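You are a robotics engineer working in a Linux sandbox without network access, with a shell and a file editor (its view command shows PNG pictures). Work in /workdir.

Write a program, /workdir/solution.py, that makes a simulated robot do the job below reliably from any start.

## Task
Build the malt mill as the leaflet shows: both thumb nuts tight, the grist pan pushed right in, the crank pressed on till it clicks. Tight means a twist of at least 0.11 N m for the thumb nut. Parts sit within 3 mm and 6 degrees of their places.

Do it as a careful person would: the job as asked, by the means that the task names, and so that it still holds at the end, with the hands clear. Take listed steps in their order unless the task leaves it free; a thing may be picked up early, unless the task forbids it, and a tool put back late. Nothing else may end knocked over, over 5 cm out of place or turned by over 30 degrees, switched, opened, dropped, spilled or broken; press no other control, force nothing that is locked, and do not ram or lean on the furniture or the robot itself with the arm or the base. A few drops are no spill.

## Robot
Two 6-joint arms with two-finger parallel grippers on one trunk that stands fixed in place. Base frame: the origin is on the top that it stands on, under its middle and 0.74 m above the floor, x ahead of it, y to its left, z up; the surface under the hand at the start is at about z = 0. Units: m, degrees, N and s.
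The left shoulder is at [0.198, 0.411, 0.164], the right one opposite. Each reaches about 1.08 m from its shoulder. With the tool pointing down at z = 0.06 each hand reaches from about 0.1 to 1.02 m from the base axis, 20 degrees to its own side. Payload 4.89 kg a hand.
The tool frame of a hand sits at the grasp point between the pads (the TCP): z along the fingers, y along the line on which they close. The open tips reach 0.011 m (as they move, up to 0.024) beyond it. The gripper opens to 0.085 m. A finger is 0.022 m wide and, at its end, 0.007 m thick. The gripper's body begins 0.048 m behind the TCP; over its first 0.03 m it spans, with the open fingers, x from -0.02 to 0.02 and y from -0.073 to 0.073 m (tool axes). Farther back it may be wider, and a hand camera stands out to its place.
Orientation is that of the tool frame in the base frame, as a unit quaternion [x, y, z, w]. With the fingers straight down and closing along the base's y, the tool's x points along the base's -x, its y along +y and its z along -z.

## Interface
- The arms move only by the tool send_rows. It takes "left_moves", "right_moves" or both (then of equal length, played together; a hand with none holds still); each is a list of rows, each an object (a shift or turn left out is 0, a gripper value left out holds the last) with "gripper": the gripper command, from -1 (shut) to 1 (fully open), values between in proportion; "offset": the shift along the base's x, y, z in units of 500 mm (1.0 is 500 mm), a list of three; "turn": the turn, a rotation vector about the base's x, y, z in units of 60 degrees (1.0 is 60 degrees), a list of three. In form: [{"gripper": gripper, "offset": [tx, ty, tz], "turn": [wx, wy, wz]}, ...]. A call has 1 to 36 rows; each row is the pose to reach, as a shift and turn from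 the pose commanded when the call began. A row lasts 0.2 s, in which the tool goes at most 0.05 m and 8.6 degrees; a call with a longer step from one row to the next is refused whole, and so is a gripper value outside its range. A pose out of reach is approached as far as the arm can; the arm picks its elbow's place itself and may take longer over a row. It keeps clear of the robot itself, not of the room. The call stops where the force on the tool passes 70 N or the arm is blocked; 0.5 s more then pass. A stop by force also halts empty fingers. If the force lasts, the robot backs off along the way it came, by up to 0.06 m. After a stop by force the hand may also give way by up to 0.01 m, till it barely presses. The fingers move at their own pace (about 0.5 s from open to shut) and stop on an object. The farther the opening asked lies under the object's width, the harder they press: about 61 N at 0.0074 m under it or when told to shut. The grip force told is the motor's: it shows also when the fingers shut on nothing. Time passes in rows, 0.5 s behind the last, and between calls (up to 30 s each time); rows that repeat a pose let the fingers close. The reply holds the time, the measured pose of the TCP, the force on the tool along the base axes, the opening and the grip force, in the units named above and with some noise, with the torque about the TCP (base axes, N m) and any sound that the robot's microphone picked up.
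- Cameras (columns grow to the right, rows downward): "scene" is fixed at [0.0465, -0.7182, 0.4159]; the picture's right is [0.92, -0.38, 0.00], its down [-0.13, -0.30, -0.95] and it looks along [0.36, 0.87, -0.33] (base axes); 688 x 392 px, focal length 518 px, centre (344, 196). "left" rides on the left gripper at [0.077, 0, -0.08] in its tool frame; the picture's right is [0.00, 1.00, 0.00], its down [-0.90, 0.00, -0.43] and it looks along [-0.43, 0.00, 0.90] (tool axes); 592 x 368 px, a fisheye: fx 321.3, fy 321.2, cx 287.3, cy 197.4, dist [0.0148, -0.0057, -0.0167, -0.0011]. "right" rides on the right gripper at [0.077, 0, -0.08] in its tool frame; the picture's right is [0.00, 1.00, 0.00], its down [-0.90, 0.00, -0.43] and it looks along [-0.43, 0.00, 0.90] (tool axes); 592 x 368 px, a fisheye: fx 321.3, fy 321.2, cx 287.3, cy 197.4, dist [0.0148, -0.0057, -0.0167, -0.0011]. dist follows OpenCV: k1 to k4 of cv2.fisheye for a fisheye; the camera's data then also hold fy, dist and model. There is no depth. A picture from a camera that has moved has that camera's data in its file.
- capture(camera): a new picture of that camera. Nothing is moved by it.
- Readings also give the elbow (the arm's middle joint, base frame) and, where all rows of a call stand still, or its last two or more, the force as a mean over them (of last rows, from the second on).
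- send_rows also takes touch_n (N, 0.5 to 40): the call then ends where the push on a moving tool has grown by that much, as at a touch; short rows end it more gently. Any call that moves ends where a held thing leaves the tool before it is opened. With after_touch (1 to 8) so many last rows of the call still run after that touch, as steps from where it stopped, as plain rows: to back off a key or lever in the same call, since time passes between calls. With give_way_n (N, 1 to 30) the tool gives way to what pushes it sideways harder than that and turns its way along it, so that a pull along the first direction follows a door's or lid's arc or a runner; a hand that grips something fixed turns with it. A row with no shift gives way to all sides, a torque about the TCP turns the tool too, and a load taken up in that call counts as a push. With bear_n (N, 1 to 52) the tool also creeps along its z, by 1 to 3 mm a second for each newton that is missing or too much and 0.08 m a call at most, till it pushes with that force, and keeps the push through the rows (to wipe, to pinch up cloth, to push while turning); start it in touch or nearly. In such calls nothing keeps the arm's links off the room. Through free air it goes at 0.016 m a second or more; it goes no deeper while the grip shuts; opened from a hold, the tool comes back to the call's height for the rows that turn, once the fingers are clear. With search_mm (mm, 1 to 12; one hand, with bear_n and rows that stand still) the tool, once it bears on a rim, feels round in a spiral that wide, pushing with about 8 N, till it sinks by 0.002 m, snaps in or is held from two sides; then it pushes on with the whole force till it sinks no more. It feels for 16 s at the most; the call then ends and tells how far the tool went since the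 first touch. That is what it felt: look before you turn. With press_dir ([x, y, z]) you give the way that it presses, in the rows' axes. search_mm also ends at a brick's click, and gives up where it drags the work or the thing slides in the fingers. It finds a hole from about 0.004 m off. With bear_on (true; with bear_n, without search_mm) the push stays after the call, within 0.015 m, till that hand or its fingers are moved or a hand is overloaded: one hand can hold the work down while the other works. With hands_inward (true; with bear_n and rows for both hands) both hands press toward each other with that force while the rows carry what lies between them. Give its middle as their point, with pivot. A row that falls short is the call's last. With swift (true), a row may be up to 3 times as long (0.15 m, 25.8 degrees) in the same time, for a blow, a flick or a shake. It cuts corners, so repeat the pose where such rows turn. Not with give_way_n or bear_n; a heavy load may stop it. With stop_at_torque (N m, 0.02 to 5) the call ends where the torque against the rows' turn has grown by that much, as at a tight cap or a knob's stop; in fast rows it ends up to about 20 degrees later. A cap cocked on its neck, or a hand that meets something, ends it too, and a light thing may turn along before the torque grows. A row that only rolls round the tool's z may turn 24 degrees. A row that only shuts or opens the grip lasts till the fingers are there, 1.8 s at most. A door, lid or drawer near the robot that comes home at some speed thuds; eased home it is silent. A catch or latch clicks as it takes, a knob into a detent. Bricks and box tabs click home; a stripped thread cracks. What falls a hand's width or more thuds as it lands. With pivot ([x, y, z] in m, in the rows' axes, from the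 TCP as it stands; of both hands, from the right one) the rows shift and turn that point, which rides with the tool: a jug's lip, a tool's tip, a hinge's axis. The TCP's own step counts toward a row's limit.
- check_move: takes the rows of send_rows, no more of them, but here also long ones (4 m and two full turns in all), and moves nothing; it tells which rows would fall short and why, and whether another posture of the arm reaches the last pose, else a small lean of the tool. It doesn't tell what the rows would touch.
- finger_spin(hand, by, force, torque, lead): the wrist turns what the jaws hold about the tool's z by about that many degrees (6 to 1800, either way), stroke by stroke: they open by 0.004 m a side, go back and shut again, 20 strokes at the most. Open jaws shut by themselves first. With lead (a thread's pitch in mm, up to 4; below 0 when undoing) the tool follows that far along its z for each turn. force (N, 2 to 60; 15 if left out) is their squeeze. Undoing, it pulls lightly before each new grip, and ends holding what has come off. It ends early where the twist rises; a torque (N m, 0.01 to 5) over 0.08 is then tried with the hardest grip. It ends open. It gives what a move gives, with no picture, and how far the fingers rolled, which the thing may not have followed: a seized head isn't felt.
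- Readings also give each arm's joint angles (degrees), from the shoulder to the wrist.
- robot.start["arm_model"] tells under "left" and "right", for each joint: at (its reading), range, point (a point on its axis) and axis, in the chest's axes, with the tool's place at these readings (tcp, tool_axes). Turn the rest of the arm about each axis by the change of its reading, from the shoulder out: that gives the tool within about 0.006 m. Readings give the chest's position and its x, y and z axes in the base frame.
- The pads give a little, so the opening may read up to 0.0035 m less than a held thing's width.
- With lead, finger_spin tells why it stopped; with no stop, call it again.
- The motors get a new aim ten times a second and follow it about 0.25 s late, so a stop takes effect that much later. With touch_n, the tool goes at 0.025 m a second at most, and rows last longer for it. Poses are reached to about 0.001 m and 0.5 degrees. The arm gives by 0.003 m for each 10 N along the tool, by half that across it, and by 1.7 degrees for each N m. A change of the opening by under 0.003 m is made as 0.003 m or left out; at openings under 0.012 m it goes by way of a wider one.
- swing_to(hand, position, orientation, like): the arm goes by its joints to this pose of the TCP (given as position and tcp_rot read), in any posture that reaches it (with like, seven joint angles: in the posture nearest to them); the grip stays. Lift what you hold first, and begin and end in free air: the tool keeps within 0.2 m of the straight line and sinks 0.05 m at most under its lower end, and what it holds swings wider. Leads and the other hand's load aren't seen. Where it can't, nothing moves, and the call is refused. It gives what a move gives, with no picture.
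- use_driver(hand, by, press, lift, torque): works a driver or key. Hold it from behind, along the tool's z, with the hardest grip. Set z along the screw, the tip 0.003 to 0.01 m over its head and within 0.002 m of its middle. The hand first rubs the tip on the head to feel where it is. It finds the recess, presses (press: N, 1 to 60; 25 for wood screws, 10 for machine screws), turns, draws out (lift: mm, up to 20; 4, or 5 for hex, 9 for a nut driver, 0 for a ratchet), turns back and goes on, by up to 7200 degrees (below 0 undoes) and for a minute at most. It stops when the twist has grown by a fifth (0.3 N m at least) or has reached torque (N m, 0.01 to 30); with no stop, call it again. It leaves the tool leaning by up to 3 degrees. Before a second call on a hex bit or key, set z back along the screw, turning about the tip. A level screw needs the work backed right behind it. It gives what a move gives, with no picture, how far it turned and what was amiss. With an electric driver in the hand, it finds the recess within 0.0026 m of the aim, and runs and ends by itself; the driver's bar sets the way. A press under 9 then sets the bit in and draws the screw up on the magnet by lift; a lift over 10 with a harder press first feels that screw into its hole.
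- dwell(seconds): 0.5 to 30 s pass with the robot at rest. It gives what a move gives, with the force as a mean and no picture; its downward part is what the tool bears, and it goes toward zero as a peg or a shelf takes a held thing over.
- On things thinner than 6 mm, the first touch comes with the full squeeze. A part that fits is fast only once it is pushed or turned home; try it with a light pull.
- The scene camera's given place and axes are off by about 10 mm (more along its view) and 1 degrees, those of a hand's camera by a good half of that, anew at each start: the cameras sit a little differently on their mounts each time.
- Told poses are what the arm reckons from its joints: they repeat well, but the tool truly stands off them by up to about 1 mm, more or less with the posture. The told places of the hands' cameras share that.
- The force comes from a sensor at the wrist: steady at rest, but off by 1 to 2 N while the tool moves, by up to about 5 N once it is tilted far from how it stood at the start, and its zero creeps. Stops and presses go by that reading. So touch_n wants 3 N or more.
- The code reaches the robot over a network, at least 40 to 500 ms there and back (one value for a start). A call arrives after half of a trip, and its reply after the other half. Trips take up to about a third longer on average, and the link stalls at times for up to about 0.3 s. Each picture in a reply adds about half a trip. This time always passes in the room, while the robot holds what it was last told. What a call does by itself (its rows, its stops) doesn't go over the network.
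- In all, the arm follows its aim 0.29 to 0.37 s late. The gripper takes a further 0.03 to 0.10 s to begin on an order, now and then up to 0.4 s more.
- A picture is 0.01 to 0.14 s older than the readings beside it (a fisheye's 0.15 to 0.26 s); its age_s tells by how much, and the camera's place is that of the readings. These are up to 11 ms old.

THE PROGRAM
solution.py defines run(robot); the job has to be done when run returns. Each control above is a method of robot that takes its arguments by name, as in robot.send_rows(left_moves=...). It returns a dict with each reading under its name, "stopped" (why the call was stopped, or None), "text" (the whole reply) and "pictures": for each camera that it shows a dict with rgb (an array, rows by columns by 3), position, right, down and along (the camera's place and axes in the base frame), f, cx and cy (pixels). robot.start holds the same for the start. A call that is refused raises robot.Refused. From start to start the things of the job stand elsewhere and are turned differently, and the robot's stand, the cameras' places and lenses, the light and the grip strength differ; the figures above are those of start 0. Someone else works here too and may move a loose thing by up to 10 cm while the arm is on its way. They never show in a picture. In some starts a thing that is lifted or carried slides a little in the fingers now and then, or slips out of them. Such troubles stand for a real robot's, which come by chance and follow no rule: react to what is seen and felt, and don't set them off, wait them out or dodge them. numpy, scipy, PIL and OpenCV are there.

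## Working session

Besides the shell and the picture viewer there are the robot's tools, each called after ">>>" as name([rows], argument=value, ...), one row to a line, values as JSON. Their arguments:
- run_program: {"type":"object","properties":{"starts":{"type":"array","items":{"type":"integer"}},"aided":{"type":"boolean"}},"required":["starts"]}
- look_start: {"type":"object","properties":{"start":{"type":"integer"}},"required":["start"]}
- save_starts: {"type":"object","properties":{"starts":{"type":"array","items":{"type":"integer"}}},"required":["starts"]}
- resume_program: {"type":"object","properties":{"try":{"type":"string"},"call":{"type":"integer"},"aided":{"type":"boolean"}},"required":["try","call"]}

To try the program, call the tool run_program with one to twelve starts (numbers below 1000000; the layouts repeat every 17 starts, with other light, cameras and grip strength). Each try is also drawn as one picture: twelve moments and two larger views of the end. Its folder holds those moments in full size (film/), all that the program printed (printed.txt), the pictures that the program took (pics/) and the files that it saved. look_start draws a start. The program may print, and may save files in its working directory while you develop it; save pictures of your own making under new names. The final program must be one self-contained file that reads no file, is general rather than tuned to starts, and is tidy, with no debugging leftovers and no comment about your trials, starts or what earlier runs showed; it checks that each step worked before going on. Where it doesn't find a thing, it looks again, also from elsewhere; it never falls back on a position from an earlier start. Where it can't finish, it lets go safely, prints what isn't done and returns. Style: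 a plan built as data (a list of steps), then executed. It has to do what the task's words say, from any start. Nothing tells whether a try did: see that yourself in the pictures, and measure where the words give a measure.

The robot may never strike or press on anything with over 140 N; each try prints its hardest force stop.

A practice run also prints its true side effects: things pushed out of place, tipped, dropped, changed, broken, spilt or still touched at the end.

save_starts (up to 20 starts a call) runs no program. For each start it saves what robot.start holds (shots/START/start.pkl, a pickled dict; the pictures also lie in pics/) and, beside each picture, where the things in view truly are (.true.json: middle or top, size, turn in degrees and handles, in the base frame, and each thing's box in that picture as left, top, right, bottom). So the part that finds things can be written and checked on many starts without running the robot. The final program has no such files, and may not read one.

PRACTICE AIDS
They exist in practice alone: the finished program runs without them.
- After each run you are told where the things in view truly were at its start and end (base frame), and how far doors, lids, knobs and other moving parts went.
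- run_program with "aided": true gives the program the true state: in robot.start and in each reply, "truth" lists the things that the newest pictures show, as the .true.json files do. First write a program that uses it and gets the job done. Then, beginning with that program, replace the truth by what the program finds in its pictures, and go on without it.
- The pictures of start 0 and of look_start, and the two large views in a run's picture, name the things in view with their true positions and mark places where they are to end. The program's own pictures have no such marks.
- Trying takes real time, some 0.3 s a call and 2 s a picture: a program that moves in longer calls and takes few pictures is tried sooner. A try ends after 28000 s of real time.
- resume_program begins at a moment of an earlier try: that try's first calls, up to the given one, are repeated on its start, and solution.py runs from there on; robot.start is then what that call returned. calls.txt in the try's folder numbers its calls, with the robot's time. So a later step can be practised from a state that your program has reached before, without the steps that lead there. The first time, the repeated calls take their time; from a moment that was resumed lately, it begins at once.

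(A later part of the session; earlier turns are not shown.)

```bash
cd /workdir && cat src/i_looking.py
```

```text
# ---------------------------------------------------------------- looking

VANTAGES = np.array([turn(Z, yaw) @ DOWN @ turn(Y, pitch) @ turn(X, roll)
                     for yaw in range(0, 360, 30) for pitch in (-20, 0, 20, 40) for roll in (-20, 0, 20)])
FIRST_SPOTS = [(0.45, 0.42), (0.15, 0.2), (0.3, -0.03), (0.5, 0.05)]
CLOSE_SPOTS = [(0.25, 0.56), (0.48, 0.48), (0.3, 0.33), (0.1, 0.2), (0.28, 0.08), (0.5, 0.16)]


def flat_play(body, shifts, degrees):
    return play(shift(body.middle), (shifts, shifts, 0), (0, 0, degrees))


def half_turned(body):
    return [body.at(body.pose @ way) for way in HALF_TURN]


def least_support(kind):
    """The rollers are so shiny that few of their edges show."""
    return 0.2 if "roller" in kind else 0.28


class Lookout:
    """Takes the hand cameras to where they see well, and keeps the bench up to date."""

    def __init__(self, rig):
        self.rig, self.bench = rig, rig.bench

    def look_at(self, target, distance, hands=HANDS, slant=0, unlike=(), subjects=()):
        """A list with one view of the target, about that slanted and unlike the given views; empty if none is free."""
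        rig, cameras = self.rig, VANTAGES @ CAMERA
        sights = unit(cameras[:, :3, :3] @ [0, -0.1, 1])
        eyes, tools = target - distance * sights, VANTAGES.copy()
        tools[:, :3, 3] = eyes - cameras[:, :3, 3]
        cost = abs(np.degrees(np.arccos(-sights[:, 2])) - slant) / 12 + tilt(tools) / 40
        for body in self.bench.things(*subjects):
            cost += 6 * body.hides(eyes, target, 0.008)
        for view in unlike:
            likeness = np.einsum("nij,ij->n", cameras[:, :3, :3], view.pose[:3, :3]) - 3
            cost += 2 * np.exp(likeness / 0.8) + np.exp(-(np.linalg.norm(eyes - view.eye, axis=1) / (0.5 * distance)) ** 2)
        options = []
        for hand in hands:
            joints = rig.arms[hand].solve(tools)
            free = rig.clearance(hand, joints, beside=PARKINGS, least=0.02)
            for k in np.flatnonzero(free > 0):
                spheres = np.r_[rig.robot_spheres(hand, joints[k])[:WRIST], rig.robot_spheres(other(hand))[:SHOULDER]]
                offsets = spheres[:, :3] - target
                along = np.clip(-offsets @ sights[k], 0, distance)
                hidden = (np.linalg.norm(offsets + along[:, None] * sights[k], axis=1) < spheres[:, 3] + 0.01).any()
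                options.append((cost[k] + 6 * hidden - 20 * free[k] + abs(joints[k] - rig.joints(hand)).max() / 120
                                + (not rig.parked(other(hand))), hand, k))
        for _, hand, k in sorted(options)[:3]:
            try:
                rig.make_way(hand, tools[k])
                rig.reach(hand, tools[k])
            except NoWay:
                continue
            return [rig.capture(hand)]
        return []

    def look_round(self, target, distances, slant=25, **choice):
        views = []
        for distance in distances:
            views += self.look_at(target, distance, slant=slant, unlike=views, **choice)
        return views

    def sweep(self, spots, distance, slant=0):
        """Views of spots on each hand's side of the table."""
        return [view for hand, arm in self.rig.arms.items() for x, y in spots
                for view in self.look_at(np.array([x, y * arm.side, self.bench.table]), distance, [hand], slant)]

    # -------- the first look

    def survey(self):
        """Finds the frame and the tall things from high up, calibrates the cameras, then finds the parts."""
        rig, bench = self.rig, self.bench
        for hand in HANDS:
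            if rig.tool(hand)[2, 3] < bench.unseen + 0.06:
                rig.line(hand, shift(0, 0, bench.unseen + 0.07 - rig.tool(hand)[2, 3]) @ rig.tool(hand))
        views, tall = [], {}
        for slant in (0, 20, 10):
            views += self.sweep(FIRST_SPOTS, 0.47 + 0.002 * slant, slant)
            for mount in rig.mounts.values():
                mount.learn_backdrops([view for view in views if view.mount is mount])
            chart = Chart(views, bench.table, [MAST])
            self.map_table(chart)
            tall = {body.kind: body for body in chart.find({"frame": 1, "leaflet": 1, "hopper": 1}, 1.0, bench.area, True)}
            note("tall", [(kind, show(body.pose), body.scale) for kind, body in tall.items()], "wall", bench.wall)
            if "frame" in tall and "leaflet" in tall:
                break
        if "frame" not in tall:
            raise Setback("the mill frame wasn't found")
        bench.unseen = 0.045 if "hopper" in tall else 0.11
        bench.frame, bench.fixtures = tall.pop("frame"), [MAST, *tall.values()]
        self.calibrate_cameras()
        near = self.sweep(CLOSE_SPOTS, 0.33)
        views += near
        chart = Chart(views, bench.table, [MAST])
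        self.map_table(chart)
        bench.fixtures = [MAST]
        if "leaflet" in tall:
            leaflet = tall["leaflet"].at(self.on_table(tall["leaflet"].pose))
            bench.fixtures.append(fit(leaflet, chart.best_views(leaflet, 5), play(shift(leaflet.middle), (25, 25, 0), (0, 0, 4), 0.06)))
        self.take_stock(views)
        if self.missing():
            self.take_stock(views + self.sweep(CLOSE_SPOTS, 0.28, 25))
        bench.unseen = 0.0
        rollers = [part for part in bench.loose if "roller" in part.kind and part.middle[2] > bench.table + 0.018]
        if rollers:
            middle = np.mean([roller.pose[:3, 3] for roller in rollers], 0)
            bench.fixtures.append(Body(CRADLE, shift(middle - rollers[0].pose[:3, 3]) @ rollers[0].pose, bench.frame.scale, "cradle"))

    def on_table(self, pose):
        return shift(0, 0, self.bench.table - pose[2, 3]) @ pose

    def map_table(self, chart):
        bare = chart.bare_table()
        outline = cv2.convexHull(np.argwhere(bare)[:, ::-1].astype(np.int32))
        self.bench.area = cv2.fillConvexPoly(np.zeros(bare.shape, np.uint8), outline, 1) > 0
        self.bench.wall = np.percentile(chart.grid[bare][:, 0], 99)

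    def calibrate_cameras(self):
        bench, frames = self.bench, []
        for hand, mount in self.rig.mounts.items():
            views = []
            for _ in range(3):
                for distance in (0.34, 0.16, 0.17, 0.34, 0.16, 0.18):
                    views += self.look_at(bench.frame.world([0, 0, 0.08]), distance, [hand], 20, views, [bench.frame])
                mount.error = np.eye(4)
                frame = max(half_turned(calibrate(bench.frame, views)), key=lambda body: support(body, views))
                note("calibrated", hand, len(views), show(frame.pose), frame.scale, show(mount.error), [support(b, views) for b in half_turned(frame)])
                if support(frame, views) > 0.4:
                    break
            else:
                raise Setback(f"the {hand} camera couldn't be calibrated on the frame")
            bench.frame = frame
            frames.append(frame)
        bench.table = np.mean([frame.pose[2, 3] for frame in frames])
        bench.frame.pose, bench.frame.scale = self.on_table(bench.frame.pose), np.mean([frame.scale for frame in frames])

    # -------- loose parts

    def missing(self):
        bench = self.bench
        kinds = [part.kind for part in [*bench.loose, *bench.mounted.values(), *filter(None, self.rig.held.values())]]
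        return {kind: count - kinds.count(kind) for kind, count in COUNTS.items() if count > kinds.count(kind)}

    def take_stock(self, views):
        """Forgets the parts that the views show to be gone, and looks in them for all that are missing."""
        bench = self.bench
        bench.loose = [part for part in bench.loose if fill(part, views) > 0.25]
        bench.loose += Chart(views, bench.table, bench.things()).find(self.missing(), bench.frame.scale, bench.area)
        note("stock", [(part.kind, (part.middle * 1e3).round().tolist()) for part in bench.loose], "missing", self.missing())

    def look_for(self, kind, place):
        """Looks for a missing part, first around a place and then all over the table; tells whether it turned up."""
        place, views = np.r_[place[:2], self.bench.table], []
        for looks in (lambda: self.look_round(place, (0.3, 0.3, 0.3), 20), lambda: self.sweep(CLOSE_SPOTS, 0.33),
                      lambda: self.sweep(CLOSE_SPOTS + FIRST_SPOTS, 0.3, 30)):
            views += looks()
            self.take_stock(views)
            if kind not in self.missing():
                return True
        return False

    def inspect(self, part):
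        """Makes sure from close by how a loose part lies; a part that isn't there is forgotten."""
        bench, others = self.bench, self.bench.things(part)
        views = self.look_round(part.middle, [0.16 + part.radius] * 2, subjects=[part])
        options = [fit(guess, views, flat_play(part, 5, 10), others) for guess in half_turned(part)]
        shares = [support(option, views, others) for option in options]
        if part.pose[2, 2] < 0.9 or max(shares) < 1.7 * least_support(part.kind):
            chart = Chart(views, bench.table, others)
            near = np.linalg.norm(chart.grid - part.middle[:2], axis=2) < part.radius + 0.015
            for rest in RESTS:
                for _, share, body in chart.candidates(rest, part.scale, near, False) if rest.kind == part.kind else ():
                    options.append(body)
                    shares.append(0.97 * share)
        best = options[np.argmax(shares)]
        note("inspected", part.kind, show(best.pose), "moved", apart(part.pose, best.pose), np.array(shares), fill(best, views))
        if max(shares) < least_support(part.kind) or fill(best, views) < 0.2:
            bench.loose.remove(part)
            raise Lost(f"the {part.kind} isn't where it was seen", part.kind, part.middle)
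        part.pose = best.pose

    # -------- the frame and what is mounted on it

    def track_frame(self, views, held=()):
        """Fits the frame anew if the views show enough of it."""
        bench = self.bench
        frame, others = bench.frame.at(self.on_table(bench.frame.pose)), bench.things(bench.frame) + list(held)
        if tally(frame, views, others)[1] < 60:
            return
        tight = play(shift(frame.middle), (1, 1, 0.5), (0, 0, 1))
        best = refine(frame, views, tight, others)
        for reach in (2.5, 12):
            if reach < 5 or support(best, views, others) < 0.4:
                moved = refine(search(frame, views, flat_play(frame, reach, reach / 2), others), views, tight, others)
                best = moved if support(moved, views, others) > 1.1 * support(best, views, others) else best
        note("frame", show(inv(bench.frame.pose) @ best.pose), support(best, views, others))
        if support(best, views, others) < 0.25:
            raise Lost("the frame isn't where it was seen", "frame", frame.middle)
        bench.frame.pose = best.pose

    def find_frame(self):
        bench, views = self.bench, []
        for distance in (0.38, 0.45):
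            views += self.look_round(bench.frame.middle, [distance] * 3, 15, subjects=bench.assembly())
            chart = Chart(views, bench.table, bench.fixtures)
            found = [body for frame in chart.find({"frame": 1}, bench.frame.scale, bench.area) for body in half_turned(frame)]
            if found:
                bench.frame.pose = min(found, key=lambda body: apart(body.pose, bench.frame.pose)[1]).pose
                self.track_frame(views)
                return
        raise Setback("the mill frame wasn't found again")

    def seated(self, part, views):
        """A mounted part as the views show it, and its support; it counts as off its seat only if that fits clearly better."""
        others = [body for body in self.bench.things() if apart(body.pose, part.pose)[0] > MM or body.kind != part.kind]
        spin = 0 if "roller" in part.kind else 1
        best = refine(part, views, play(part.pose, (0.5, 0.5, 0.3), (0.5 * spin, 0.5, 0.5)), others)
        astray = fit(part, views, play(shift(part.middle), (5, 5, 10), (10, 10, 10)), others)
        shares = [support(body, views, others) for body in (best, astray)]
        note("seated", part.kind, len(views), show(inv(part.pose) @ best.pose), show(inv(part.pose) @ astray.pose), np.array(shares))
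        return (astray, shares[1]) if shares[1] > 1.3 * shares[0] else (best, shares[0])
```

```bash
cd /workdir && cat src/j_planning.py
```

```text
# ---------------------------------------------------------------- choosing what to do

MOST_TILT = 62
EASY_STEP, EASY_TRANSFER = 4.5, 9.0
LIFT, SKIM = 0.03, 0.008
STILL, BACK_OFF, RETREAT = np.eye(4), shift(0, 0, -APPROACH), shift(0, 0, -0.035)
BACKSTOPS = np.array([turn(Y, -lean) @ turn(X, side) @ turn(Z, spin) @ DOWN @ shift(0, 0, -tip_reach(0))
                      for lean in (20, 32, 45) for side in (0, -25, 25) for spin in (0, 180)])


def at_seat(step, scale):
    return Body(SHAPES[step.kind], shift(np.array(step.seat) * MM * scale), scale, step.kind)


@dataclass
class Transfer:
    """A way to take a part and put it down: the hand, the grasp, and the part's pose before and after.
    With no step, the part is put down on the table."""
    hand: str
    grasp: Grasp
    part: Body
    source: np.ndarray
    target: np.ndarray
    cost: float
    step: Step = None


class Planner:
    """Rates grasps and places. Its tables of costs run over hands, a part's grasps and the part's poses."""

    def __init__(self, rig, bench):
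        self.rig, self.bench = rig, bench
        self.doubt = 0.0

    def room(self, hand, tools, gap, things, beside=PARKINGS):
        """What it costs to stand at each of the tool poses; infinite where the hand can't."""
        joints = self.rig.arms[hand].solve(tools)
        joints[tilt(tools) > MOST_TILT] = np.nan
        free = self.rig.clearance(hand, joints, gap, things=things, beside=beside, fine=4, least=0.002)
        return np.where(free > 0, (tilt(tools) / 30) ** 2 + 0.01 / (abs(free) + 0.004) + (joints[:, 5] / 170) ** 8, np.inf)

    def rate(self, part, poses, ways, gap_for, things, allowed=True):
        """The costs of holding a part at the poses. The tool must also get through each of the ways, which are
        pairs of a move in the base's axes and a move in its own."""
        grasps = grasps_of(part.kind, part.scale)
        tools = np.array(poses)[None] @ np.array([grasp.tool for grasp in grasps])[:, None]
        widths = np.array([grasp.width for grasp in grasps])[:, None]
        costs = np.where(allowed, np.zeros((len(HANDS), *tools.shape[:2])), np.inf)
        for (hand, cost), width in itertools.product(zip(HANDS, costs), np.unique(widths)):
            for k, (outer, inner) in enumerate([(STILL, STILL), *ways]):
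                live = np.isfinite(cost) & (widths == width)
                if live.any():
                    cost[live] += self.room(hand, outer @ tools[live] @ inner, gap_for(width), things) * (0.4 / len(ways) if k else 1)
        return costs

    def taking(self, part, poses, lift=LIFT, without=()):
        return self.rate(part, poses, [(STILL, BACK_OFF), (shift(0, 0, lift), STILL)], opening, self.bench.things(part, *without))

    def entry(self, step):
        return self.bench.frame.pose[:3, :3] @ step.entry * MM * self.bench.frame.scale

    def targets(self, step):
        seat = shift(0, 0, step.drop * MM) @ self.bench.placed(at_seat(step, self.bench.frame.scale)).pose
        return [seat @ way for way in step.turns or SYMMETRIES[step.kind]]

    def seating(self, step, part, without=()):
        entry, grasps = shift(self.entry(step)), grasps_of(part.kind, part.scale)
        ways = [(STILL, RETREAT), (entry, STILL), (shift(0, 0, step.lift * MM) @ entry, STILL)]
        if step.action == "screw":
            ways += [(STILL, turn(Z, angle)) for angle in (-60, 60, 110)]
        costs = self.rate(part, self.targets(step), ways, letting_go, self.bench.things(part, *without),
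                          [[grasp.mounts] for grasp in grasps])
        if step.action == "press":
            for h, g, t in np.argwhere(np.isfinite(costs)):
                tool = self.targets(step)[t] @ grasps[g].tool
                costs[h, g, t] += 0.3 * self.backstop(HANDS[h], tool, [part, *without])[0]
        return costs

    def backstop(self, hand, tool, without=()):
        """The cost and the pose for the other hand to back the frame with its shut fingers, opposite the crank."""
        frame = self.bench.frame
        poses = frame.pose @ shift(np.array([-0.068, -0.0151, 0.078]) * frame.scale - 0.016 * X) @ BACKSTOPS
        costs = self.room(other(hand), poses, 0.0, self.bench.things(*without), self.rig.arms[hand].solve(tool))
        return costs.min(), poses[costs.argmin()]

    def cheapest(self, part, sources, take, targets, put, step=None):
        """The cheapest transfer by two tables of costs, or None. After setbacks the choice is varied."""
        grasps = grasps_of(part.kind, part.scale)
        total = take.min(2) + put.min(2) + [grasp.cost for grasp in grasps]
        h, g = np.unravel_index((total + self.doubt * self.rig.random.random(total.shape)).argmin(), total.shape)
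        if np.isfinite(total[h, g]):
            return Transfer(HANDS[h], grasps[g], part, sources[take[h, g].argmin()], targets[put[h, g].argmin()], total[h, g], step)
        return None

    def direct(self, step, part, without=()):
        sources = [part.pose @ symmetry for symmetry in SYMMETRIES[part.kind]]
        return self.cheapest(part, sources, self.taking(part, sources, step.lift * MM, without),
                             self.targets(step), self.seating(step, part, without), step)

    def free_spots(self, part, away_from):
        """A few roomy spots of the table near a part, well away from the given places."""
        bench = self.bench
        margin = cv2.distanceTransform(np.pad(bench.area, 1).astype(np.uint8), cv2.DIST_L2, 3)[1:-1, 1:-1] * CELL
        cells = np.argwhere(margin[::8, ::8] > part.radius + 0.08) * 8
        spots = np.c_[CORNER + cells * CELL, np.full(len(cells), bench.table)]
        room = np.min([body.clearance(spots + 0.01 * Z, np.full(len(spots), part.radius + 0.03))
                       for body in bench.things(part) + self.rig.plates], 0)
        feet = cdist(spots[:, :2], [arm.base[:2] for arm in self.rig.arms.values()] + [(0, 0)]).min(1)
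        cost = np.linalg.norm(spots - part.middle, axis=1) - 5 * room - 2 * np.minimum(feet, 0.3)
        cost[(room < -0.015) | (cdist(spots, np.reshape(away_from, (-1, 3))).min(1, initial=1) < 0.2 + part.radius)] = np.inf
        for _ in range(5):
            if np.isfinite(cost.min()):
                spot = spots[cost.argmin()]
                cost[np.linalg.norm(spots - spot, axis=1) < 0.1] = np.inf
                yield spot

    def set_aside(self, part, onward=None, away_from=()):
        """The transfer of a part to a free spot, in the pose from which it is best taken on to a place with the
        onward costs; where none serves for that yet, in one that is fewer flips from it."""
        sources = [part.pose @ symmetry for symmetry in SYMMETRIES[part.kind]]
        take, best = self.taking(part, sources), None
        extra = np.array([grasp.cost for grasp in grasps_of(part.kind, part.scale)])
        for spot in self.free_spots(part, away_from) if np.isfinite(take).any() else ():
            for rest in RESTS:
                if rest.kind != part.kind or rest.support or (best and best.cost < 50 and rest.flips):
                    continue
                for yaw in np.arange(0, rest.period, 30 + 15 * rest.flips):
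                    targets = [rest.body(spot, yaw, part.scale).pose @ symmetry for symmetry in SYMMETRIES[part.kind]]
                    there = self.taking(part, targets)
                    transfer = self.cheapest(part, sources, take, targets, there)
                    if transfer:
                        further = 0 if onward is None else (there.min(2) + onward.min(2) + extra).min()
                        transfer.cost += min(further, 50) + 10 * rest.flips * (further > 50 or onward is None)
                        best = transfer if best is None or transfer.cost < best.cost else best
            if best and best.cost < 2 * EASY_TRANSFER:
                break
        return best

    def resting_place(self, hand, held):
        """A pose on a free spot of the table in which a hand can put down what it holds."""
        part = held.at(self.rig.tool(hand) @ held.pose)
        poses = np.array([rest.body(spot, yaw, part.scale).pose @ symmetry
                          for spot in self.free_spots(part, ()) for rest in RESTS if rest.kind == part.kind and not rest.support
                          for yaw in range(0, 360, 45) for symmetry in SYMMETRIES[part.kind]]).reshape(-1, 4, 4)
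        tools = poses @ inv(held.pose)
        costs = sum(self.room(hand, way, opening(self.rig.gap(hand)), self.bench.things())
                    for way in (tools, tools @ RETREAT, shift(0, 0, LIFT) @ tools)) + 9 * (1 - poses[:, 2, 2])
        if not np.isfinite(costs).any():
            raise Setback(f"there is no place to put the {part.kind} down")
        return poses[costs.argmin()]

    def choose(self, step, part):
        """The next transfer for a step: of the part to its seat, of a thing out of the way, or of the part to a
        spot where it can be taken better."""
        direct = self.direct(step, part)
        if direct and (direct.cost < EASY_TRANSFER or not step.lift):
            return direct
        places = [self.targets(step)[0][:3, 3], part.middle]
        neighbours = sorted((cdist([body.middle], places).min() - body.radius, k) for k, body in enumerate(self.bench.loose))
        neighbours = [self.bench.loose[k] for gap, k in neighbours if gap < 0.12 and self.bench.loose[k] is not part][:4]
        for neighbour in neighbours if direct is None else ():
            aside = self.direct(step, part, [neighbour]) and self.set_aside(neighbour, away_from=places)
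            if aside:
                return aside
        onward = self.seating(step, part)
        relay = self.set_aside(part, onward) if np.isfinite(onward).any() else None
        if relay and (direct is None or relay.cost < direct.cost):
            return relay
        for transfer in itertools.chain([direct], (self.set_aside(body, away_from=places) for body in neighbours)):
            if transfer:
                return transfer
        raise Setback(f"no grasp fits the {part.kind}")

    # -------- where the frame should stand

    def strain(self, frame, most=np.inf):
        """The cost of the most awkward step with the frame standing there; it stops counting at the most."""
        worst, fixtures = 0.0, [replace(body, margin=0.006) for body in self.bench.fixtures]
        for k, step in reversed(list(enumerate(PLAN))):
            mounted = {before.name: at_seat(before, frame.scale) for before in PLAN[:k] if before.final}
            planner = Planner(self.rig, replace(self.bench, frame=frame, mounted=mounted, loose=[], fixtures=fixtures))
            costs = planner.seating(step, at_seat(step, frame.scale))
            tools = np.array([grasp.tool for grasp in grasps_of(step.kind, frame.scale)])
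            for rest in RESTS:
                if rest.kind == step.kind and not rest.flips:
                    worst = max(worst, costs[:, tilt(rest.body((0, 0, 0), 0, 1.0).pose @ tools) < MOST_TILT].min())
            if worst >= most:
                break
        return worst

    def slides(self):
        """Poses that the frame could slide to, the handiest first, each with the loose parts in its way."""
        bench, frame = self.bench, self.bench.frame
        feet = [cv2.convexHull((circle(2, 0, 0.08)[:, :2] + arm.base[:2]).astype(np.float32)) for arm in self.rig.arms.values()]
        outlines = [footprint(body) for body in bench.loose + bench.fixtures] + feet

        def crowding(pose):
            outline = footprint(replace(frame, pose=pose, scale=1.15 * frame.scale))
            return np.array([cv2.intersectConvexConvex(outline, neighbour)[0] for neighbour in outlines])

        crowded, found = crowding(frame.pose), []
        for x, y, yaw in itertools.product(np.arange(-6, 7) * 0.025, np.arange(-6, 7) * 0.025, range(-90, 91, 15)):
            pose = nudge(frame.pose, np.array([x, y, 0, 0, 0, np.radians(yaw)]))
            hit = crowding(pose) > 0
            if not hit[len(bench.loose):].any() and 0.1 < pose[0, 3] < bench.wall - 0.14:
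                hit |= (np.array([crowding(way) for way in straight(frame.pose, pose, 0.02, 10)]) > crowded + 1e-6).any(0)
                if not hit[len(bench.loose):].any():
                    found.append((np.hypot(x, y) + 0.0012 * abs(yaw) + 0.06 * hit.sum(), pose, list(itertools.compress(bench.loose, hit))))
        return [option[1:] for option in sorted(found, key=lambda option: option[0])]

    def frame_move(self):
        """The next transfer that brings the frame to where every step has room; None if it stands well."""
        frame, best = self.bench.frame, None
        least = self.strain(frame)
        sources = [frame.pose @ symmetry for symmetry in SYMMETRIES["frame"]]
        for count, (pose, blockers) in enumerate(self.slides() if least > EASY_STEP else ()):
            strain = self.strain(frame.at(pose), least - 0.5)
            if strain < least - 0.5:
                targets = [pose @ symmetry for symmetry in SYMMETRIES["frame"]]
                take, put = (self.taking(frame, poses, SKIM, blockers) for poses in (sources, targets))
                transfers = [self.cheapest(frame, [sources[k]], take[..., [k]], [targets[k]], put[..., [k]]) for k in (0, 1)]
                transfer = min(filter(None, transfers), key=lambda option: option.cost, default=None)
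                if transfer and blockers:
                    transfer = self.set_aside(blockers[0], away_from=[frame.middle, pose[:3, 3]])
                if transfer:
                    best, least = transfer, strain
            if least <= EASY_STEP or count > (40 if best else 500):
                break
        return best
```

```bash
cd /workdir && cat src/k_job.py; cat dev.sh dev_log.py dev_run.py build.sh off.py tr.sh
```

```text
# ---------------------------------------------------------------- the job

TRIES = 12
SEATED = 2.5 * MM
NUT_TORQUE, NUT_PITCH = 0.16, 1.0


class Job:
    def __init__(self, robot):
        self.bench = Bench()
        self.rig = Rig(robot, self.bench)
        self.lookout, self.planner = Lookout(self.rig), Planner(self.rig, self.bench)

    def persist(self, name, attempt):
        """Repeats an attempt till it says that it is done; tells whether it came to that."""
        self.planner.doubt, setback = 0.0, None
        for _ in range(TRIES):
            try:
                note("==", name, checkpoint(self, name, setback))
                if setback:
                    self.recover(setback)
                    setback = None
                if attempt():
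                    return True
            except Setback as trouble:
                print(f"{name}: {trouble}")
                note("SETBACK", trouble)
                setback = trouble
                self.planner.doubt += 0.5
        return False

    def recover(self, setback):
        """Gets the hands clear and empty, and finds again what was lost."""
        for hand in HANDS:
            if self.rig.held[hand]:
                self.put_down_anywhere(hand)
            self.get_clear(hand)
        if isinstance(setback, Lost) and setback.kind == "frame":
            self.lookout.find_frame()
        elif isinstance(setback, Lost):
            self.lookout.look_for(setback.kind, setback.place)

    def get_clear(self, hand):
        """Draws a hand that stands close to something straight back or up, whichever leaves more room."""
        rig, here = self.rig, self.rig.tool(hand)
        if rig.clearance(hand, rig.joints(hand))[0] < 0.01:
            ways = [straight(here, pose) for pose in (here @ RETREAT, shift(0, 0, LIFT) @ here)]
            rig.line(hand, max(ways, key=lambda way: rig.clearance(hand, rig.arms[hand].solve(way)).sum())[-1], touch_n=10)

    def finish(self):
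        for hand in HANDS:
            try:
                if self.rig.held[hand]:
                    self.put_down_anywhere(hand)
                self.get_clear(hand)
                if not self.rig.parked(hand):
                    self.rig.travel(hand, PARKINGS[0])
            except Setback as trouble:
                print(f"The {hand} arm stays where it is: {trouble}")

    # -------- what an attempt does

    def survey(self):
        self.lookout.survey()
        return True

    def place_frame(self):
        transfer = self.planner.frame_move()
        if transfer is None:
            return True
        if transfer.part is self.bench.frame:
            self.slide_frame(transfer)
        else:
            self.lookout.inspect(transfer.part)
            self.move(self.planner.frame_move())
        return False

    def advance(self, step):
        """Makes the next transfer that a step needs; tells whether the step is done."""
        bench, planner = self.bench, self.planner
        parts = [part for part in bench.loose if part.kind == step.kind]
        if not parts:
            raise Lost(f"no {step.kind} is in sight", step.kind, bench.frame.middle)
        if len(parts) > 1:
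            parts.sort(key=lambda part: getattr(planner.direct(step, part), "cost", np.inf))
        self.lookout.inspect(parts[0])
        transfer = planner.choose(step, parts[0])
        if transfer.part is not parts[0]:
            self.lookout.inspect(transfer.part)
            transfer = planner.choose(step, parts[0])
        self.move(transfer)
        return transfer.step is not None

    def move(self, transfer):
        step, hand = transfer.step, transfer.hand
        note("transfer", transfer.part.kind, hand, step and step.name, transfer.cost, "tilt", tilt(transfer.source @ transfer.grasp.tool), tilt(transfer.target @ transfer.grasp.tool))
        try:
            self.take(transfer, step.lift * MM if step else LIFT)
            if step:
                self.mount(transfer)
            else:
                self.put_down(hand, transfer.target)
        except Slip as slip:
            self.rig.held[hand] = None
            raise Lost(str(slip), transfer.part.kind, self.rig.tool(hand)[:3, 3])

    # -------- taking and putting down

    def grasp(self, transfer):
        """Closes the hand on a part after a last look at it, and gives the part as it sits in the tool's frame."""
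        rig, hand, part, grasp = self.rig, transfer.hand, transfer.part, transfer.grasp
        others, seen = self.bench.things(part), part.at(transfer.source)
        goal = seen.pose @ grasp.tool
        rig.make_way(hand, [goal, goal @ BACK_OFF, transfer.target @ grasp.tool])
        rig.reach(hand, goal @ BACK_OFF, opening(grasp.width))
        view = rig.capture(hand)
        seen = fit(seen, [view], flat_play(seen, 3, 0 if part.kind == "thumb nut" and seen.pose[2, 2] > 0.9 else 3), others)
        note("seen", show(inv(transfer.source) @ seen.pose), support(seen, [view], others), fill(seen, [view]))
        if support(seen, [view], others) < 0.7 * least_support(part.kind):
            raise Setback(f"the {part.kind} doesn't lie as it did")
        goal = seen.pose @ grasp.tool
        rig.line(hand, goal @ RETREAT)
        try:
            rig.line(hand, goal, step=0.005, touch_n=7)
            rig.grip(hand, 0)
            if abs(rig.gap(hand) - grasp.width) > 3.5 * MM:
                raise Setback(f"the fingers didn't close on the {part.kind} as they should")
        except Setback:
            rig.grip(hand, opening(grasp.width))
            rig.line(hand, rig.tool(hand) @ BACK_OFF)
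            raise
        view = rig.capture(hand)
        seen = refine(seen, [view], flat_play(seen, 1, 2), others)
        note("held", show(grasp.tool @ inv(view.tool) @ seen.pose), support(seen, [view], others), "gap", rig.gap(hand) * 1e3, grasp.width * 1e3)
        return seen.at(inv(view.tool) @ seen.pose)

    def take(self, transfer, lift):
        rig, hand = self.rig, transfer.hand
        rig.held[hand] = self.grasp(transfer)
        self.bench.loose.remove(transfer.part)
        if lift:
            rig.line(hand, shift(0, 0, lift) @ rig.tool(hand), step=0.008)

    def let_go(self, hand, gap=None):
        """Opens the hand and draws it back; gives the part where it was let go."""
        rig = self.rig
        part, rig.held[hand] = rig.held[hand].at(rig.tool(hand) @ rig.held[hand].pose), None
        rig.grip(hand, gap or letting_go(rig.gap(hand)))
        rig.line(hand, rig.tool(hand) @ RETREAT, step=0.008)
        return part

    def put_down(self, hand, target):
        rig = self.rig
        rig.reach(hand, shift(0, 0, LIFT) @ target @ inv(rig.held[hand].pose))
        self.watch_load(hand, rig.capture(hand))
        goal, idle = target @ inv(rig.held[hand].pose), rig.force(hand)
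        rig.line(hand, shift(0, 0, 0.012) @ goal)
        rig.feel(hand, shift(0, 0, -0.003) @ goal, 3)
        rig.ease(hand, idle)
        part = self.let_go(hand, opening(rig.gap(hand)))
        self.bench.loose.append(part.at(shift(0, 0, target[2, 3] - part.pose[2, 3]) @ part.pose))

    def put_down_anywhere(self, hand):
        rig, part = self.rig, self.rig.held[hand]
        try:
            self.put_down(hand, self.planner.resting_place(hand, part))
        except Slip:
            rig.held[hand] = None

    def slide_frame(self, transfer):
        rig, hand, frame = self.rig, transfer.hand, self.bench.frame
        held = self.grasp(transfer)
        goal = transfer.target @ inv(held.pose)
        try:
            rig.line(hand, shift(0, 0, SKIM) @ rig.tool(hand), step=0.003)
            rig.line(hand, shift(0, 0, SKIM) @ goal, step=0.008, touch_n=12)
        finally:
            rig.feel(hand, shift(0, 0, -2 * SKIM) @ rig.tool(hand), 12)
            frame.pose = self.lookout.on_table(rig.tool(hand) @ held.pose @ inv(transfer.source) @ frame.pose)
            rig.grip(hand, opening(held.scale * transfer.grasp.width))
            rig.line(hand, rig.tool(hand) @ BACK_OFF)
        self.lookout.find_frame()

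    def watch_load(self, hand, view):
        """Follows a part that has slid in the fingers; gives it as it stands in the view."""
        held = self.rig.held[hand].at(view.tool @ self.rig.held[hand].pose)
        still = refine(held, [view], play(view.tool, (0.2, 0.2, 0.2), (0.3, 0.3, 0.3)))
        slid = fit(held, [view], play(view.tool, (4, 0.2, 7), (0.3, 10, 0.3)))
        note("load", show(inv(view.tool) @ slid.pose @ inv(held.pose) @ view.tool), support(held, [view]), support(still, [view]), support(slid, [view]))
        if support(slid, [view]) > 1.4 * support(still, [view]):
            held = slid
            self.rig.held[hand] = held.at(inv(view.tool) @ held.pose)
        return held

    # -------- mounting

    def mount(self, transfer):
        """Brings the held part to its entry, lets the step's action put it home, and checks that it is there."""
        rig, bench, step, hand = self.rig, self.bench, transfer.step, transfer.hand
        seated = at_seat(step, bench.frame.scale)
        turned = seated.pose.copy()
        turned[:3, :3] = bench.frame.pose[:3, :3].T @ transfer.target[:3, :3]

        def home():
            """The tool's pose with the part in its seat, after a new look at the part and the frame."""
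            view = rig.capture(hand)
            self.lookout.track_frame([view], [self.watch_load(hand, view)])
            return bench.frame.pose @ turned @ inv(rig.held[hand].pose)

        entry = shift(self.planner.entry(step))
        if step.lift:
            rig.reach(hand, shift(0, 0, step.lift * MM) @ entry @ bench.frame.pose @ turned @ inv(rig.held[hand].pose))
            rig.line(hand, shift(0, 0, 0.006) @ entry @ home(), step=0.008)
        getattr(self, step.action)(step, hand, home)
        self.check(step, hand, seated)

    def short_of(self, hand, goal, direction):
        note("off", (self.bench.frame.pose[:3, :3].T @ (self.rig.tool(hand) - goal)[:3, 3] * 1e3).round(2))
        return (goal - self.rig.tool(hand))[:3, 3] @ direction

    def lead_in(self, step, hand, home, enough, push=10):
        """Feels the part in from its entry till it is short of its seat by no more than enough; gives the goal
        and the idle force. Where it stands on a rim, the hand searches for the hole, or backs off and looks again."""
        rig = self.rig
        for _ in range(3):
            goal, entry = home(), self.planner.entry(step)
            rig.line(hand, shift(entry) @ goal)
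            idle, inward = rig.force(hand), -unit(entry)
            rig.feel(hand, shift(0.004 * inward) @ goal, 5)
            if self.short_of(hand, goal, inward) > enough:
                rig.press(hand, inward, push, search_mm=3)
            if self.short_of(hand, goal, inward) <= enough:
                return goal, idle
            rig.ease(hand, idle)
            rig.line(hand, shift(entry - 0.006 * inward) @ goal, step=0.005)
        raise Setback("it doesn't go in")

    def insert(self, step, hand, home):
        _, idle = self.lead_in(step, hand, home, SEATED + step.drop * MM)
        self.rig.ease(hand, idle)
        self.let_go(hand)

    def screw(self, step, hand, home):
        rig = self.rig
        goal, idle = self.lead_in(step, hand, home, 8.5 * MM, 6)
        rig.press(hand, -Z, 6, search_mm=2)
        rig.ease(hand, idle)
        nut, rig.held[hand] = rig.held[hand], None
        for _ in range(12):
            reply = rig.call("finger_spin", hand=hand, by=360, force=15, torque=NUT_TORQUE, lead=NUT_PITCH)
            if reply["stopped"]:
                break
        short = self.short_of(hand, goal, -Z)
        rig.line(hand, rig.tool(hand) @ RETREAT, step=0.008)
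        if "torque" not in str(reply["stopped"]):
            self.bench.loose.append(nut.at(shift(0, 0, 0.005) @ goal @ nut.pose))
            raise Setback(f"the nut didn't come tight: {reply['stopped'] or 'it keeps turning'}")

    def press(self, step, hand, home):
        """Presses the crank on till it clicks, while the other hand backs the frame."""
        rig, helper = self.rig, other(hand)
        inward, goal = -unit(self.planner.entry(step)), home()
        cost, backstop = self.planner.backstop(hand, goal)
        if not np.isfinite(cost):
            raise Setback("the other hand can't back the frame")
        rig.reach(helper, shift(0.012 * inward) @ backstop, 0.0)
        try:
            rig.feel(helper, shift(-0.016 * inward) @ backstop, 4)
            rig.heard = ""
            goal, idle = self.lead_in(step, hand, home, 8 * MM, 8)
            for force in (8, 14, 20, 27, 35, 43, 52):
                if "snap" not in rig.heard and "click" not in rig.heard:
                    rig.press(hand, inward, force)
            self.short_of(hand, goal, inward)
            rig.ease(hand, idle)
            if "snap" not in rig.heard and "click" not in rig.heard:
                rig.line(hand, shift(self.planner.entry(step) - 0.006 * inward) @ goal, step=0.005)
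                raise Setback("the crank didn't click")
        finally:
            rig.line(helper, shift(0.025 * inward) @ rig.tool(helper))
        self.let_go(hand, 0.02)
        rig.call("dwell", seconds=4)

    def slide(self, step, hand, home):
        """Slides the pan in just above the frame's base, as far as it goes, and sets it down."""
        rig, goal, entry = self.rig, home(), self.planner.entry(step)
        inward, raised = self.bench.frame.pose[:3, 1], shift(0, 0, entry[2])
        rig.line(hand, shift(entry) @ goal)
        idle = rig.force(hand)
        for force in (4, 8):
            rig.feel(hand, shift(0.005 * step.final * inward) @ raised @ goal, force)
            if self.short_of(hand, goal, inward) < SEATED:
                break
        else:
            rig.line(hand, shift(entry) @ goal, step=0.008)
            if not step.lift:
                self.bench.loose.append(self.let_go(hand))
            raise Setback("the pan doesn't go in")
        rig.ease(hand, idle)
        rig.feel(hand, shift(0, 0, -2 * entry[2]) @ rig.tool(hand), 3)
        rig.ease(hand, idle)
        self.let_go(hand)

    def check(self, step, hand, seated):
        """Looks whether the part sits in its place, from more sides if that is in doubt."""
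        bench, lookout = self.bench, self.lookout
        views = [self.rig.capture(hand)]
        for more in ((), (0.2, 0.2)):
            views += lookout.look_round(bench.placed(seated).middle, more, 35, subjects=bench.assembly())
            lookout.track_frame(views, [bench.placed(seated)])
            seen, share = lookout.seated(bench.placed(seated), views)
            off = np.linalg.norm(seen.middle - bench.placed(seated).middle)
            if share > least_support(step.kind) and off < SEATED:
                break
        else:
            note("NOT SEATED")
        if step.final:
            bench.mounted[step.name] = seated
        else:
            bench.loose.append(seen)


def run(robot):
    job = Job(robot)
    tasks = [("finding the parts", job.survey), ("making room round the frame", job.place_frame)]
    tasks += [(step.name, partial(job.advance, step)) for step in PLAN]
    undone = list(itertools.dropwhile(lambda task: job.persist(*task), tasks))
    job.finish()
    print("Not done: " + ", ".join(name for name, _ in undone) if undone else "The malt mill is built.")
#!/bin/bash
# dev.sh ['python lines, e.g. RESUME=("012_start4",5);UNTIL="crank"']
cd /workdir; echo "$1" > /tmp/dev_opts.py; ./build.sh dev_log.py dev_run.py /tmp/dev_opts.py


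import pickle, time, traceback
LOG=[];TRACE=[];CHECK=[];T0=time.time();NCALL=[0]
def show(T): return np.r_[(T[:3,3]*1000).round(2),Rotation.from_matrix(T[:3,:3]).as_euler('xyz',degrees=True).round(2)].tolist()
KNOWN=('position','tcp_rot','contact_force','ft_torque','finger_gap','gripper_force','joint angles','elbow','mean force','chest','joints allow','arm_model','pictures','truth')
def _fmt(x):
    if isinstance(x,(float,np.floating,np.ndarray)): return str(np.round(x,3).tolist())
    if isinstance(x,(list,tuple)): return '['+','.join(_fmt(y) for y in x)+']'
    return str(x)
def note(*a): TRACE.append('   # '+' '.join(map(_fmt,a)))
def _plain(b): return None if b is None else (b.kind,b.pose.copy(),b.scale)
def _body(p): return None if p is None else MAST if p[0]=='mast' else Body(CRADLE if p[0]=='cradle' else SHAPES[p[0]],p[1].copy(),p[2],p[0])
def dump(job):
    b=job.bench
    return dict(table=b.table,unseen=b.unseen,wall=b.wall,area=None if b.area is None else (np.packbits(b.area),b.area.shape),frame=_plain(b.frame),mounted={k:_plain(v) for k,v in b.mounted.items()},loose=[_plain(x) for x in b.loose],fixtures=[_plain(x) for x in b.fixtures],held={h:_plain(x) for h,x in job.rig.held.items()},mounts={h:(m.told.copy(),m.error.copy(),dict(m.backdrops)) for h,m in job.rig.mounts.items()})
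def restore(bench,rig,c):
    bench.table,bench.unseen,bench.wall=c['table'],c['unseen'],c['wall']
    if c['area']: bench.area=np.unpackbits(c['area'][0])[:np.prod(c['area'][1])].reshape(c['area'][1])>0
    bench.frame=_body(c['frame']);bench.mounted={k:_body(v) for k,v in c['mounted'].items()};bench.loose=list(map(_body,c['loose']));bench.fixtures=list(map(_body,c['fixtures']))
    for h,(t,e,bd) in c['mounts'].items(): m=rig.mounts[h];m.told,m.error,m.backdrops=t.copy(),e.copy(),dict(bd);rig.held[h]=_body(c['held'][h])
def checkpoint(job,name,setback=None):
    CHECK.append(dict(dump(job),name=name,call=NCALL[0],setback=setback and (type(setback).__name__,str(setback),getattr(setback,'kind',None),getattr(setback,'place',None))));TAG[0]=name
    return f'cp{len(CHECK)-1} call {NCALL[0]} real {time.time()-T0:.0f}'
def _wrap(job):
    rig=job.rig;inner=rig.call
    def call(control,**a):
        try: rep=inner(control,**a)
        except Slip: rep=dict(rig.state);TRACE.append('SLIP');record(control,a,rep);raise
        record(control,a,rep);return rep
    def record(control,a,rep):
        NCALL[0]+=1;n=NCALL[0]
        if control=='capture':
            pic=dict(rep['pictures'][a['camera']]);pic['png']=cv2.imencode('.png',pic.pop('rgb'))[1].tobytes()
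            LOG.append(dict(cam=a['camera'],pic=pic,tag=TAG[0],state={k:v for k,v in rig.state.items() if k not in('pictures','truth','text','arm_model')},truth=rep.get('truth'),job=dict(dump(job),area=None)))
            TRACE.append(f"{n} capture {a['camera']} [{len(LOG)-1}]")
        else:
            hs=[h for h in HANDS if h+'_moves' in a or a.get('hand')==h] or HANDS
            o={k:(len(v) if k.endswith('moves') else np.round(v,3).tolist() if isinstance(v,(list,float)) else v) for k,v in a.items()}
            x={k:v for k,v in rep.items() if not any(w in k for w in KNOWN) and k not in('t','text','stopped')}
            TRACE.append(f"{n} t{rep['t']} {control if control!='send_rows' else ''} {o} "+' '.join(f"{(np.array(rep[h+'_position'])*1e3).round(1).tolist()} F{rep[h+'_contact_force']} gap{rep[h+'_finger_gap']*1e3:.1f} g{rep[h+'_gripper_force']}" for h in hs)+(f" STOP {rep['stopped'][:110]}" if rep['stopped'] and not x else '')+(f' {x}' if x else ''))
    rig.call=call
TAG=[''];JOBS=[]
def _save(robot):
    pickle.dump(dict(start={k:v for k,v in robot.start.items()},log=LOG,check=CHECK,end=dump(JOBS[0])),open('log.pkl','wb'))
    open('trace.txt','w').write('\n'.join(TRACE)+'\n');print('real %.0f'%(time.time()-T0))
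def truth_bodies(truth,s=None):
    out=[]
    if s is None: s=[t for t in truth if t['name']=='mill frame'][0]['size'][0]/.1553
    for t in truth:
        n=t['name'];c=np.array(t['centre']);y=t['yaw'];foot=t['foot_top_z'][0]
        k={'mill frame':'frame','bronze bearing':'bearing','malt hopper':'hopper','grist pan':'pan','mill crank':'crank'}.get(n,n)
        if k not in SHAPES: continue
        T=shift(c[0],c[1],foot)@turn(Z,y);sc=s
        if k=='pan':T=T@shift(0,.0108*s,0)
        if 'roller' in k:T=shift(c)@turn(Z,y-90)@shift(-.013*s*(k[0]=='d'),0,0)
        if k=='crank':T=shift(c)@turn(Z,y-90)@shift(-.0366*s,-.033*s,0)@turn(X,90)
        if k=='leaflet':sc=t['size'][0]/.430;T=T@shift(0,-.0996*sc,0)
        out.append(Body(SHAPES[k],T,sc,k))
    return out
_run,_init,_persist=run,Job.__init__,Job.persist
RESUME=None;UNTIL=None
def _new(self,robot):
    if RESUME:
        D=pickle.load(open(f'/workdir/runs/{RESUME[0]}/log.pkl','rb'));st=dict(D['start']);st.update({k:v for k,v in robot.start.items() if k!='pictures'});robot.start=st
    _init(self,robot);_wrap(self);JOBS.append(self)
    if RESUME:
        c=D['check'][RESUME[1]];restore(self.bench,self.rig,c);self.skip=c['name'];self.pending=c['setback'];NCALL[0]=c['call'];self.rig.call('dwell',seconds=.5)
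def _pers(self,name,attempt):
    if getattr(self,'skip',name)!=name: return True
    self.__dict__.pop('skip',None);p=self.__dict__.pop('pending',None)
    if name==UNTIL: return False
    if p:
        todo=[Lost(*p[1:]) if p[0]=='Lost' else Setback(p[1])]
        def again():
            if todo: raise todo.pop()
            return attempt()
        return _persist(self,name,again)
    return _persist(self,name,attempt)
Job.__init__,Job.persist=_new,_pers
def run(robot):
    try: _run(robot)
    except Exception: print(traceback.format_exc()[-1500:])
    _save(robot)
#!/bin/bash
# usage: build.sh [extra dev files...]   |   build.sh --final
cd /workdir
if [ "$1" = "--final" ]; then cat src/*.py | grep -v '^\s*note(' > solution.py; else cat src/*.py "$@" > solution.py; fi
python3 -m py_compile solution.py
# offline helpers: exec the sources, load logs, draw overlays
import sys,pickle,time,glob,json
for f in sorted(glob.glob('/workdir/src/*.py')): exec(compile(open(f).read(),f,'exec'))
exec(open('/workdir/dev_log.py').read())
sys.path.insert(0,'/workdir')
from tools import wr,tile
def load(path):
    D=pickle.load(open(path,'rb'))
    class R: start=D['start']
    rig=Rig(R,Bench());V=[]
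    for e in D['log']:
        rig.state.update(e['state']);rig.call=lambda c,**k:dict(pictures={e['cam']:e['pic']})
        v=rig.capture(e['cam']);v.tag=e['tag'];v.hand=e['cam'];v.e=e;v.read=rig.tool(e['cam']);V.append(v)
    for h,m in D.get('mounts',{}).items(): rig.mounts[h].error=m
    return D,rig,V
def overlay(view,bodies,z=3,pad=12,reach=1.5,raw=False,others=()):
    E=[Outline(b,view,[o for o in bodies if o is not b]+list(others)) for b in bodies]
    px=np.vstack([e.pixels for e in E])
    if not len(px): return np.zeros((10,10,3),np.uint8)
    lo=np.maximum(px.min(0)-pad,0).astype(int); hi=(px.max(0)+pad).astype(int)
    im=view.image[lo[1]:hi[1],lo[0]:hi[0]]
    if z>20: z=z/max(im.shape[:2])
    im=cv2.resize(im,None,fx=z,fy=z,interpolation=cv2.INTER_CUBIC); im=(255*(np.clip(im,0,255)/255)**.75).astype(np.uint8)
    if raw: return im
    for e in E:
        o,c=e.nearest(reach)
        for p,oo,cc in zip(e.pixels,o,c):
            q=((p-lo+.5)*z-.5)*16
            cv2.circle(im,(int(q[0]),int(q[1])),14,(0,255,0) if cc>.3 and abs(oo)<.7 else (0,80,255),-1,cv2.LINE_AA,4)
    return im
#!/bin/bash
# tr.sh run from-pattern to-pattern
sed -n "/$2/,/${3:-XXXX}/p" runs/$1/trace.txt | sed "s/'left_moves'/L/;s/'right_moves'/R/;s/the force on the tool changed by as much as was asked/TOUCH/;s/; the commanded pose now lies on the row's line, as far along as the tool got//;s/; the commanded pose is now the measured one/ CM/;s/stopped in row/row/;s/ hand)/)/;s/'//g;s/, /,/g" | cut -c1-${4:-260}
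```

```bash
cd /workdir && grep -v ' capture \| candidate ' runs/012_start3/trace.txt | grep '#' | cut -c1-330; echo; cat runs/012_start3/printed.txt
```

```text
   # == finding the parts cp0 call 0 real 0
   # tall [[frame,[170.22,-10.61,-7.4,0.0,0.0,-81.82],1.014],[leaflet,[507.55,-319.53,-5.0,0.0,0.0,-91.74],0.953],[hopper,[428.79,238.61,-5.0,0.0,0.0,152.21],1.032]] wall 0.726
   # calibrated left 6 [175.16,-10.11,-4.06,0.0,0.0,-81.28] 1.032 [-0.74,2.42,-13.24,-0.52,0.03,-0.55] [0.523,0.501]
   # calibrated right 6 [174.96,-9.77,-3.21,0.0,0.0,-81.13] 1.035 [-1.88,-0.66,-4.11,0.4,0.07,-0.5] [0.548,0.527]
   # stock [[hopper,[428.0,241.0,49.0]],[pan,[404.0,447.0,17.0]],[drive roller,[367.0,-100.0,18.0]],[idle roller,[437.0,-87.0,18.0]],[keeper bar,[298.0,266.0,7.0]],[keeper bar,[450.0,45.0,7.0]],[bearing,[276.0,126.0,13.0]],[bearing,[276.0,126.0,13.0]],[bearing,[314.0,378.0,13.0]],[bearing,[314.0,378.0,13.0]],[thumb nut,[226.0,-1
   # == making room round the frame cp1 call 89 real 229
   # seen [0.48,0.6,0.0,0.0,0.0,-0.25] 0.49 0.9980000257492065
   # held [-0.58,0.4,0.07,0.08,0.22,0.1] 0.331 gap 13.3 12.918
   # SETBACK the left arm didn't get through: stopped in row 5 (left hand): the force on the tool changed by as much as was asked; the commanded pose now lies on the row's line, as far along as the tool got
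   # == making room round the frame cp2 call 102 real 276
   # seen [2.4,-4.31,0.0,0.01,0.0,-2.08] 0.184 0.4020000100135803
   # SETBACK the frame doesn't lie as it did
   # == making room round the frame cp3 call 105 real 296
   # seen [0.06,-4.04,-0.01,0.01,0.0,-1.75] 0.193 0.5120000243186951
   # SETBACK the frame doesn't lie as it did
   # == making room round the frame cp4 call 106 real 306
   # seen [2.38,-4.34,0.0,0.01,0.0,-1.98] 0.188 0.4050000011920929
   # SETBACK the frame doesn't lie as it did
   # == making room round the frame cp5 call 107 real 317
   # seen [-0.38,4.25,-0.0,-0.01,-0.0,-2.74] 0.225 0.014999999664723873
   # held [0.18,-0.25,0.05,-0.08,0.07,0.01] 0.22 gap 13.3 12.918
   # SETBACK the left arm didn't get through: stopped in row 3 (left hand): the force on the tool changed by as much as was asked; the commanded pose now lies on the row's line, as far along as the tool got
   # == making room round the frame cp6 call 119 real 342
   # seen [-0.04,-0.13,-0.0,0.0,-0.0,0.37] 0.27 0.27300000190734863
   # held [-0.62,0.39,0.11,-0.09,0.01,0.34] 0.19 gap 13.3 12.918
   # frame [0.05,0.04,2.06,0.0,0.0,0.17] 0.493
   # == making room round the frame cp7 call 138 real 385
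   # seen [0.03,-0.05,0.0,0.0,0.0,-0.09] 0.542 0.996999979019165
   # held [0.28,0.03,0.11,-0.06,-0.12,0.23] 0.428 gap 13.3 12.918
   # frame [-0.12,0.1,2.28,0.0,0.0,0.08] 0.478
   # == making room round the frame cp8 call 160 real 439

making room round the frame: the left arm didn't get through: stopped in row 5 (left hand): the force on the tool changed by as much as was asked; the commanded pose now lies on the row's line, as far along as the tool got
making room round the frame: the frame doesn't lie as it did
making room round the frame: the frame doesn't lie as it did
making room round the frame: the frame doesn't lie as it did
making room round the frame: the left arm didn't get through: stopped in row 3 (left hand): the force on the tool changed by as much as was asked; the commanded pose now lies on the row's line, as far along as the tool got
Not done: rear left bearing, rear right bearing, front left bearing, front right bearing, idle roller, drive roller, left keeper bar, right keeper bar, left thumb nut, right thumb nut, crank, hopper, grist pan into the frame's mouth, grist pan right in
real 451
```

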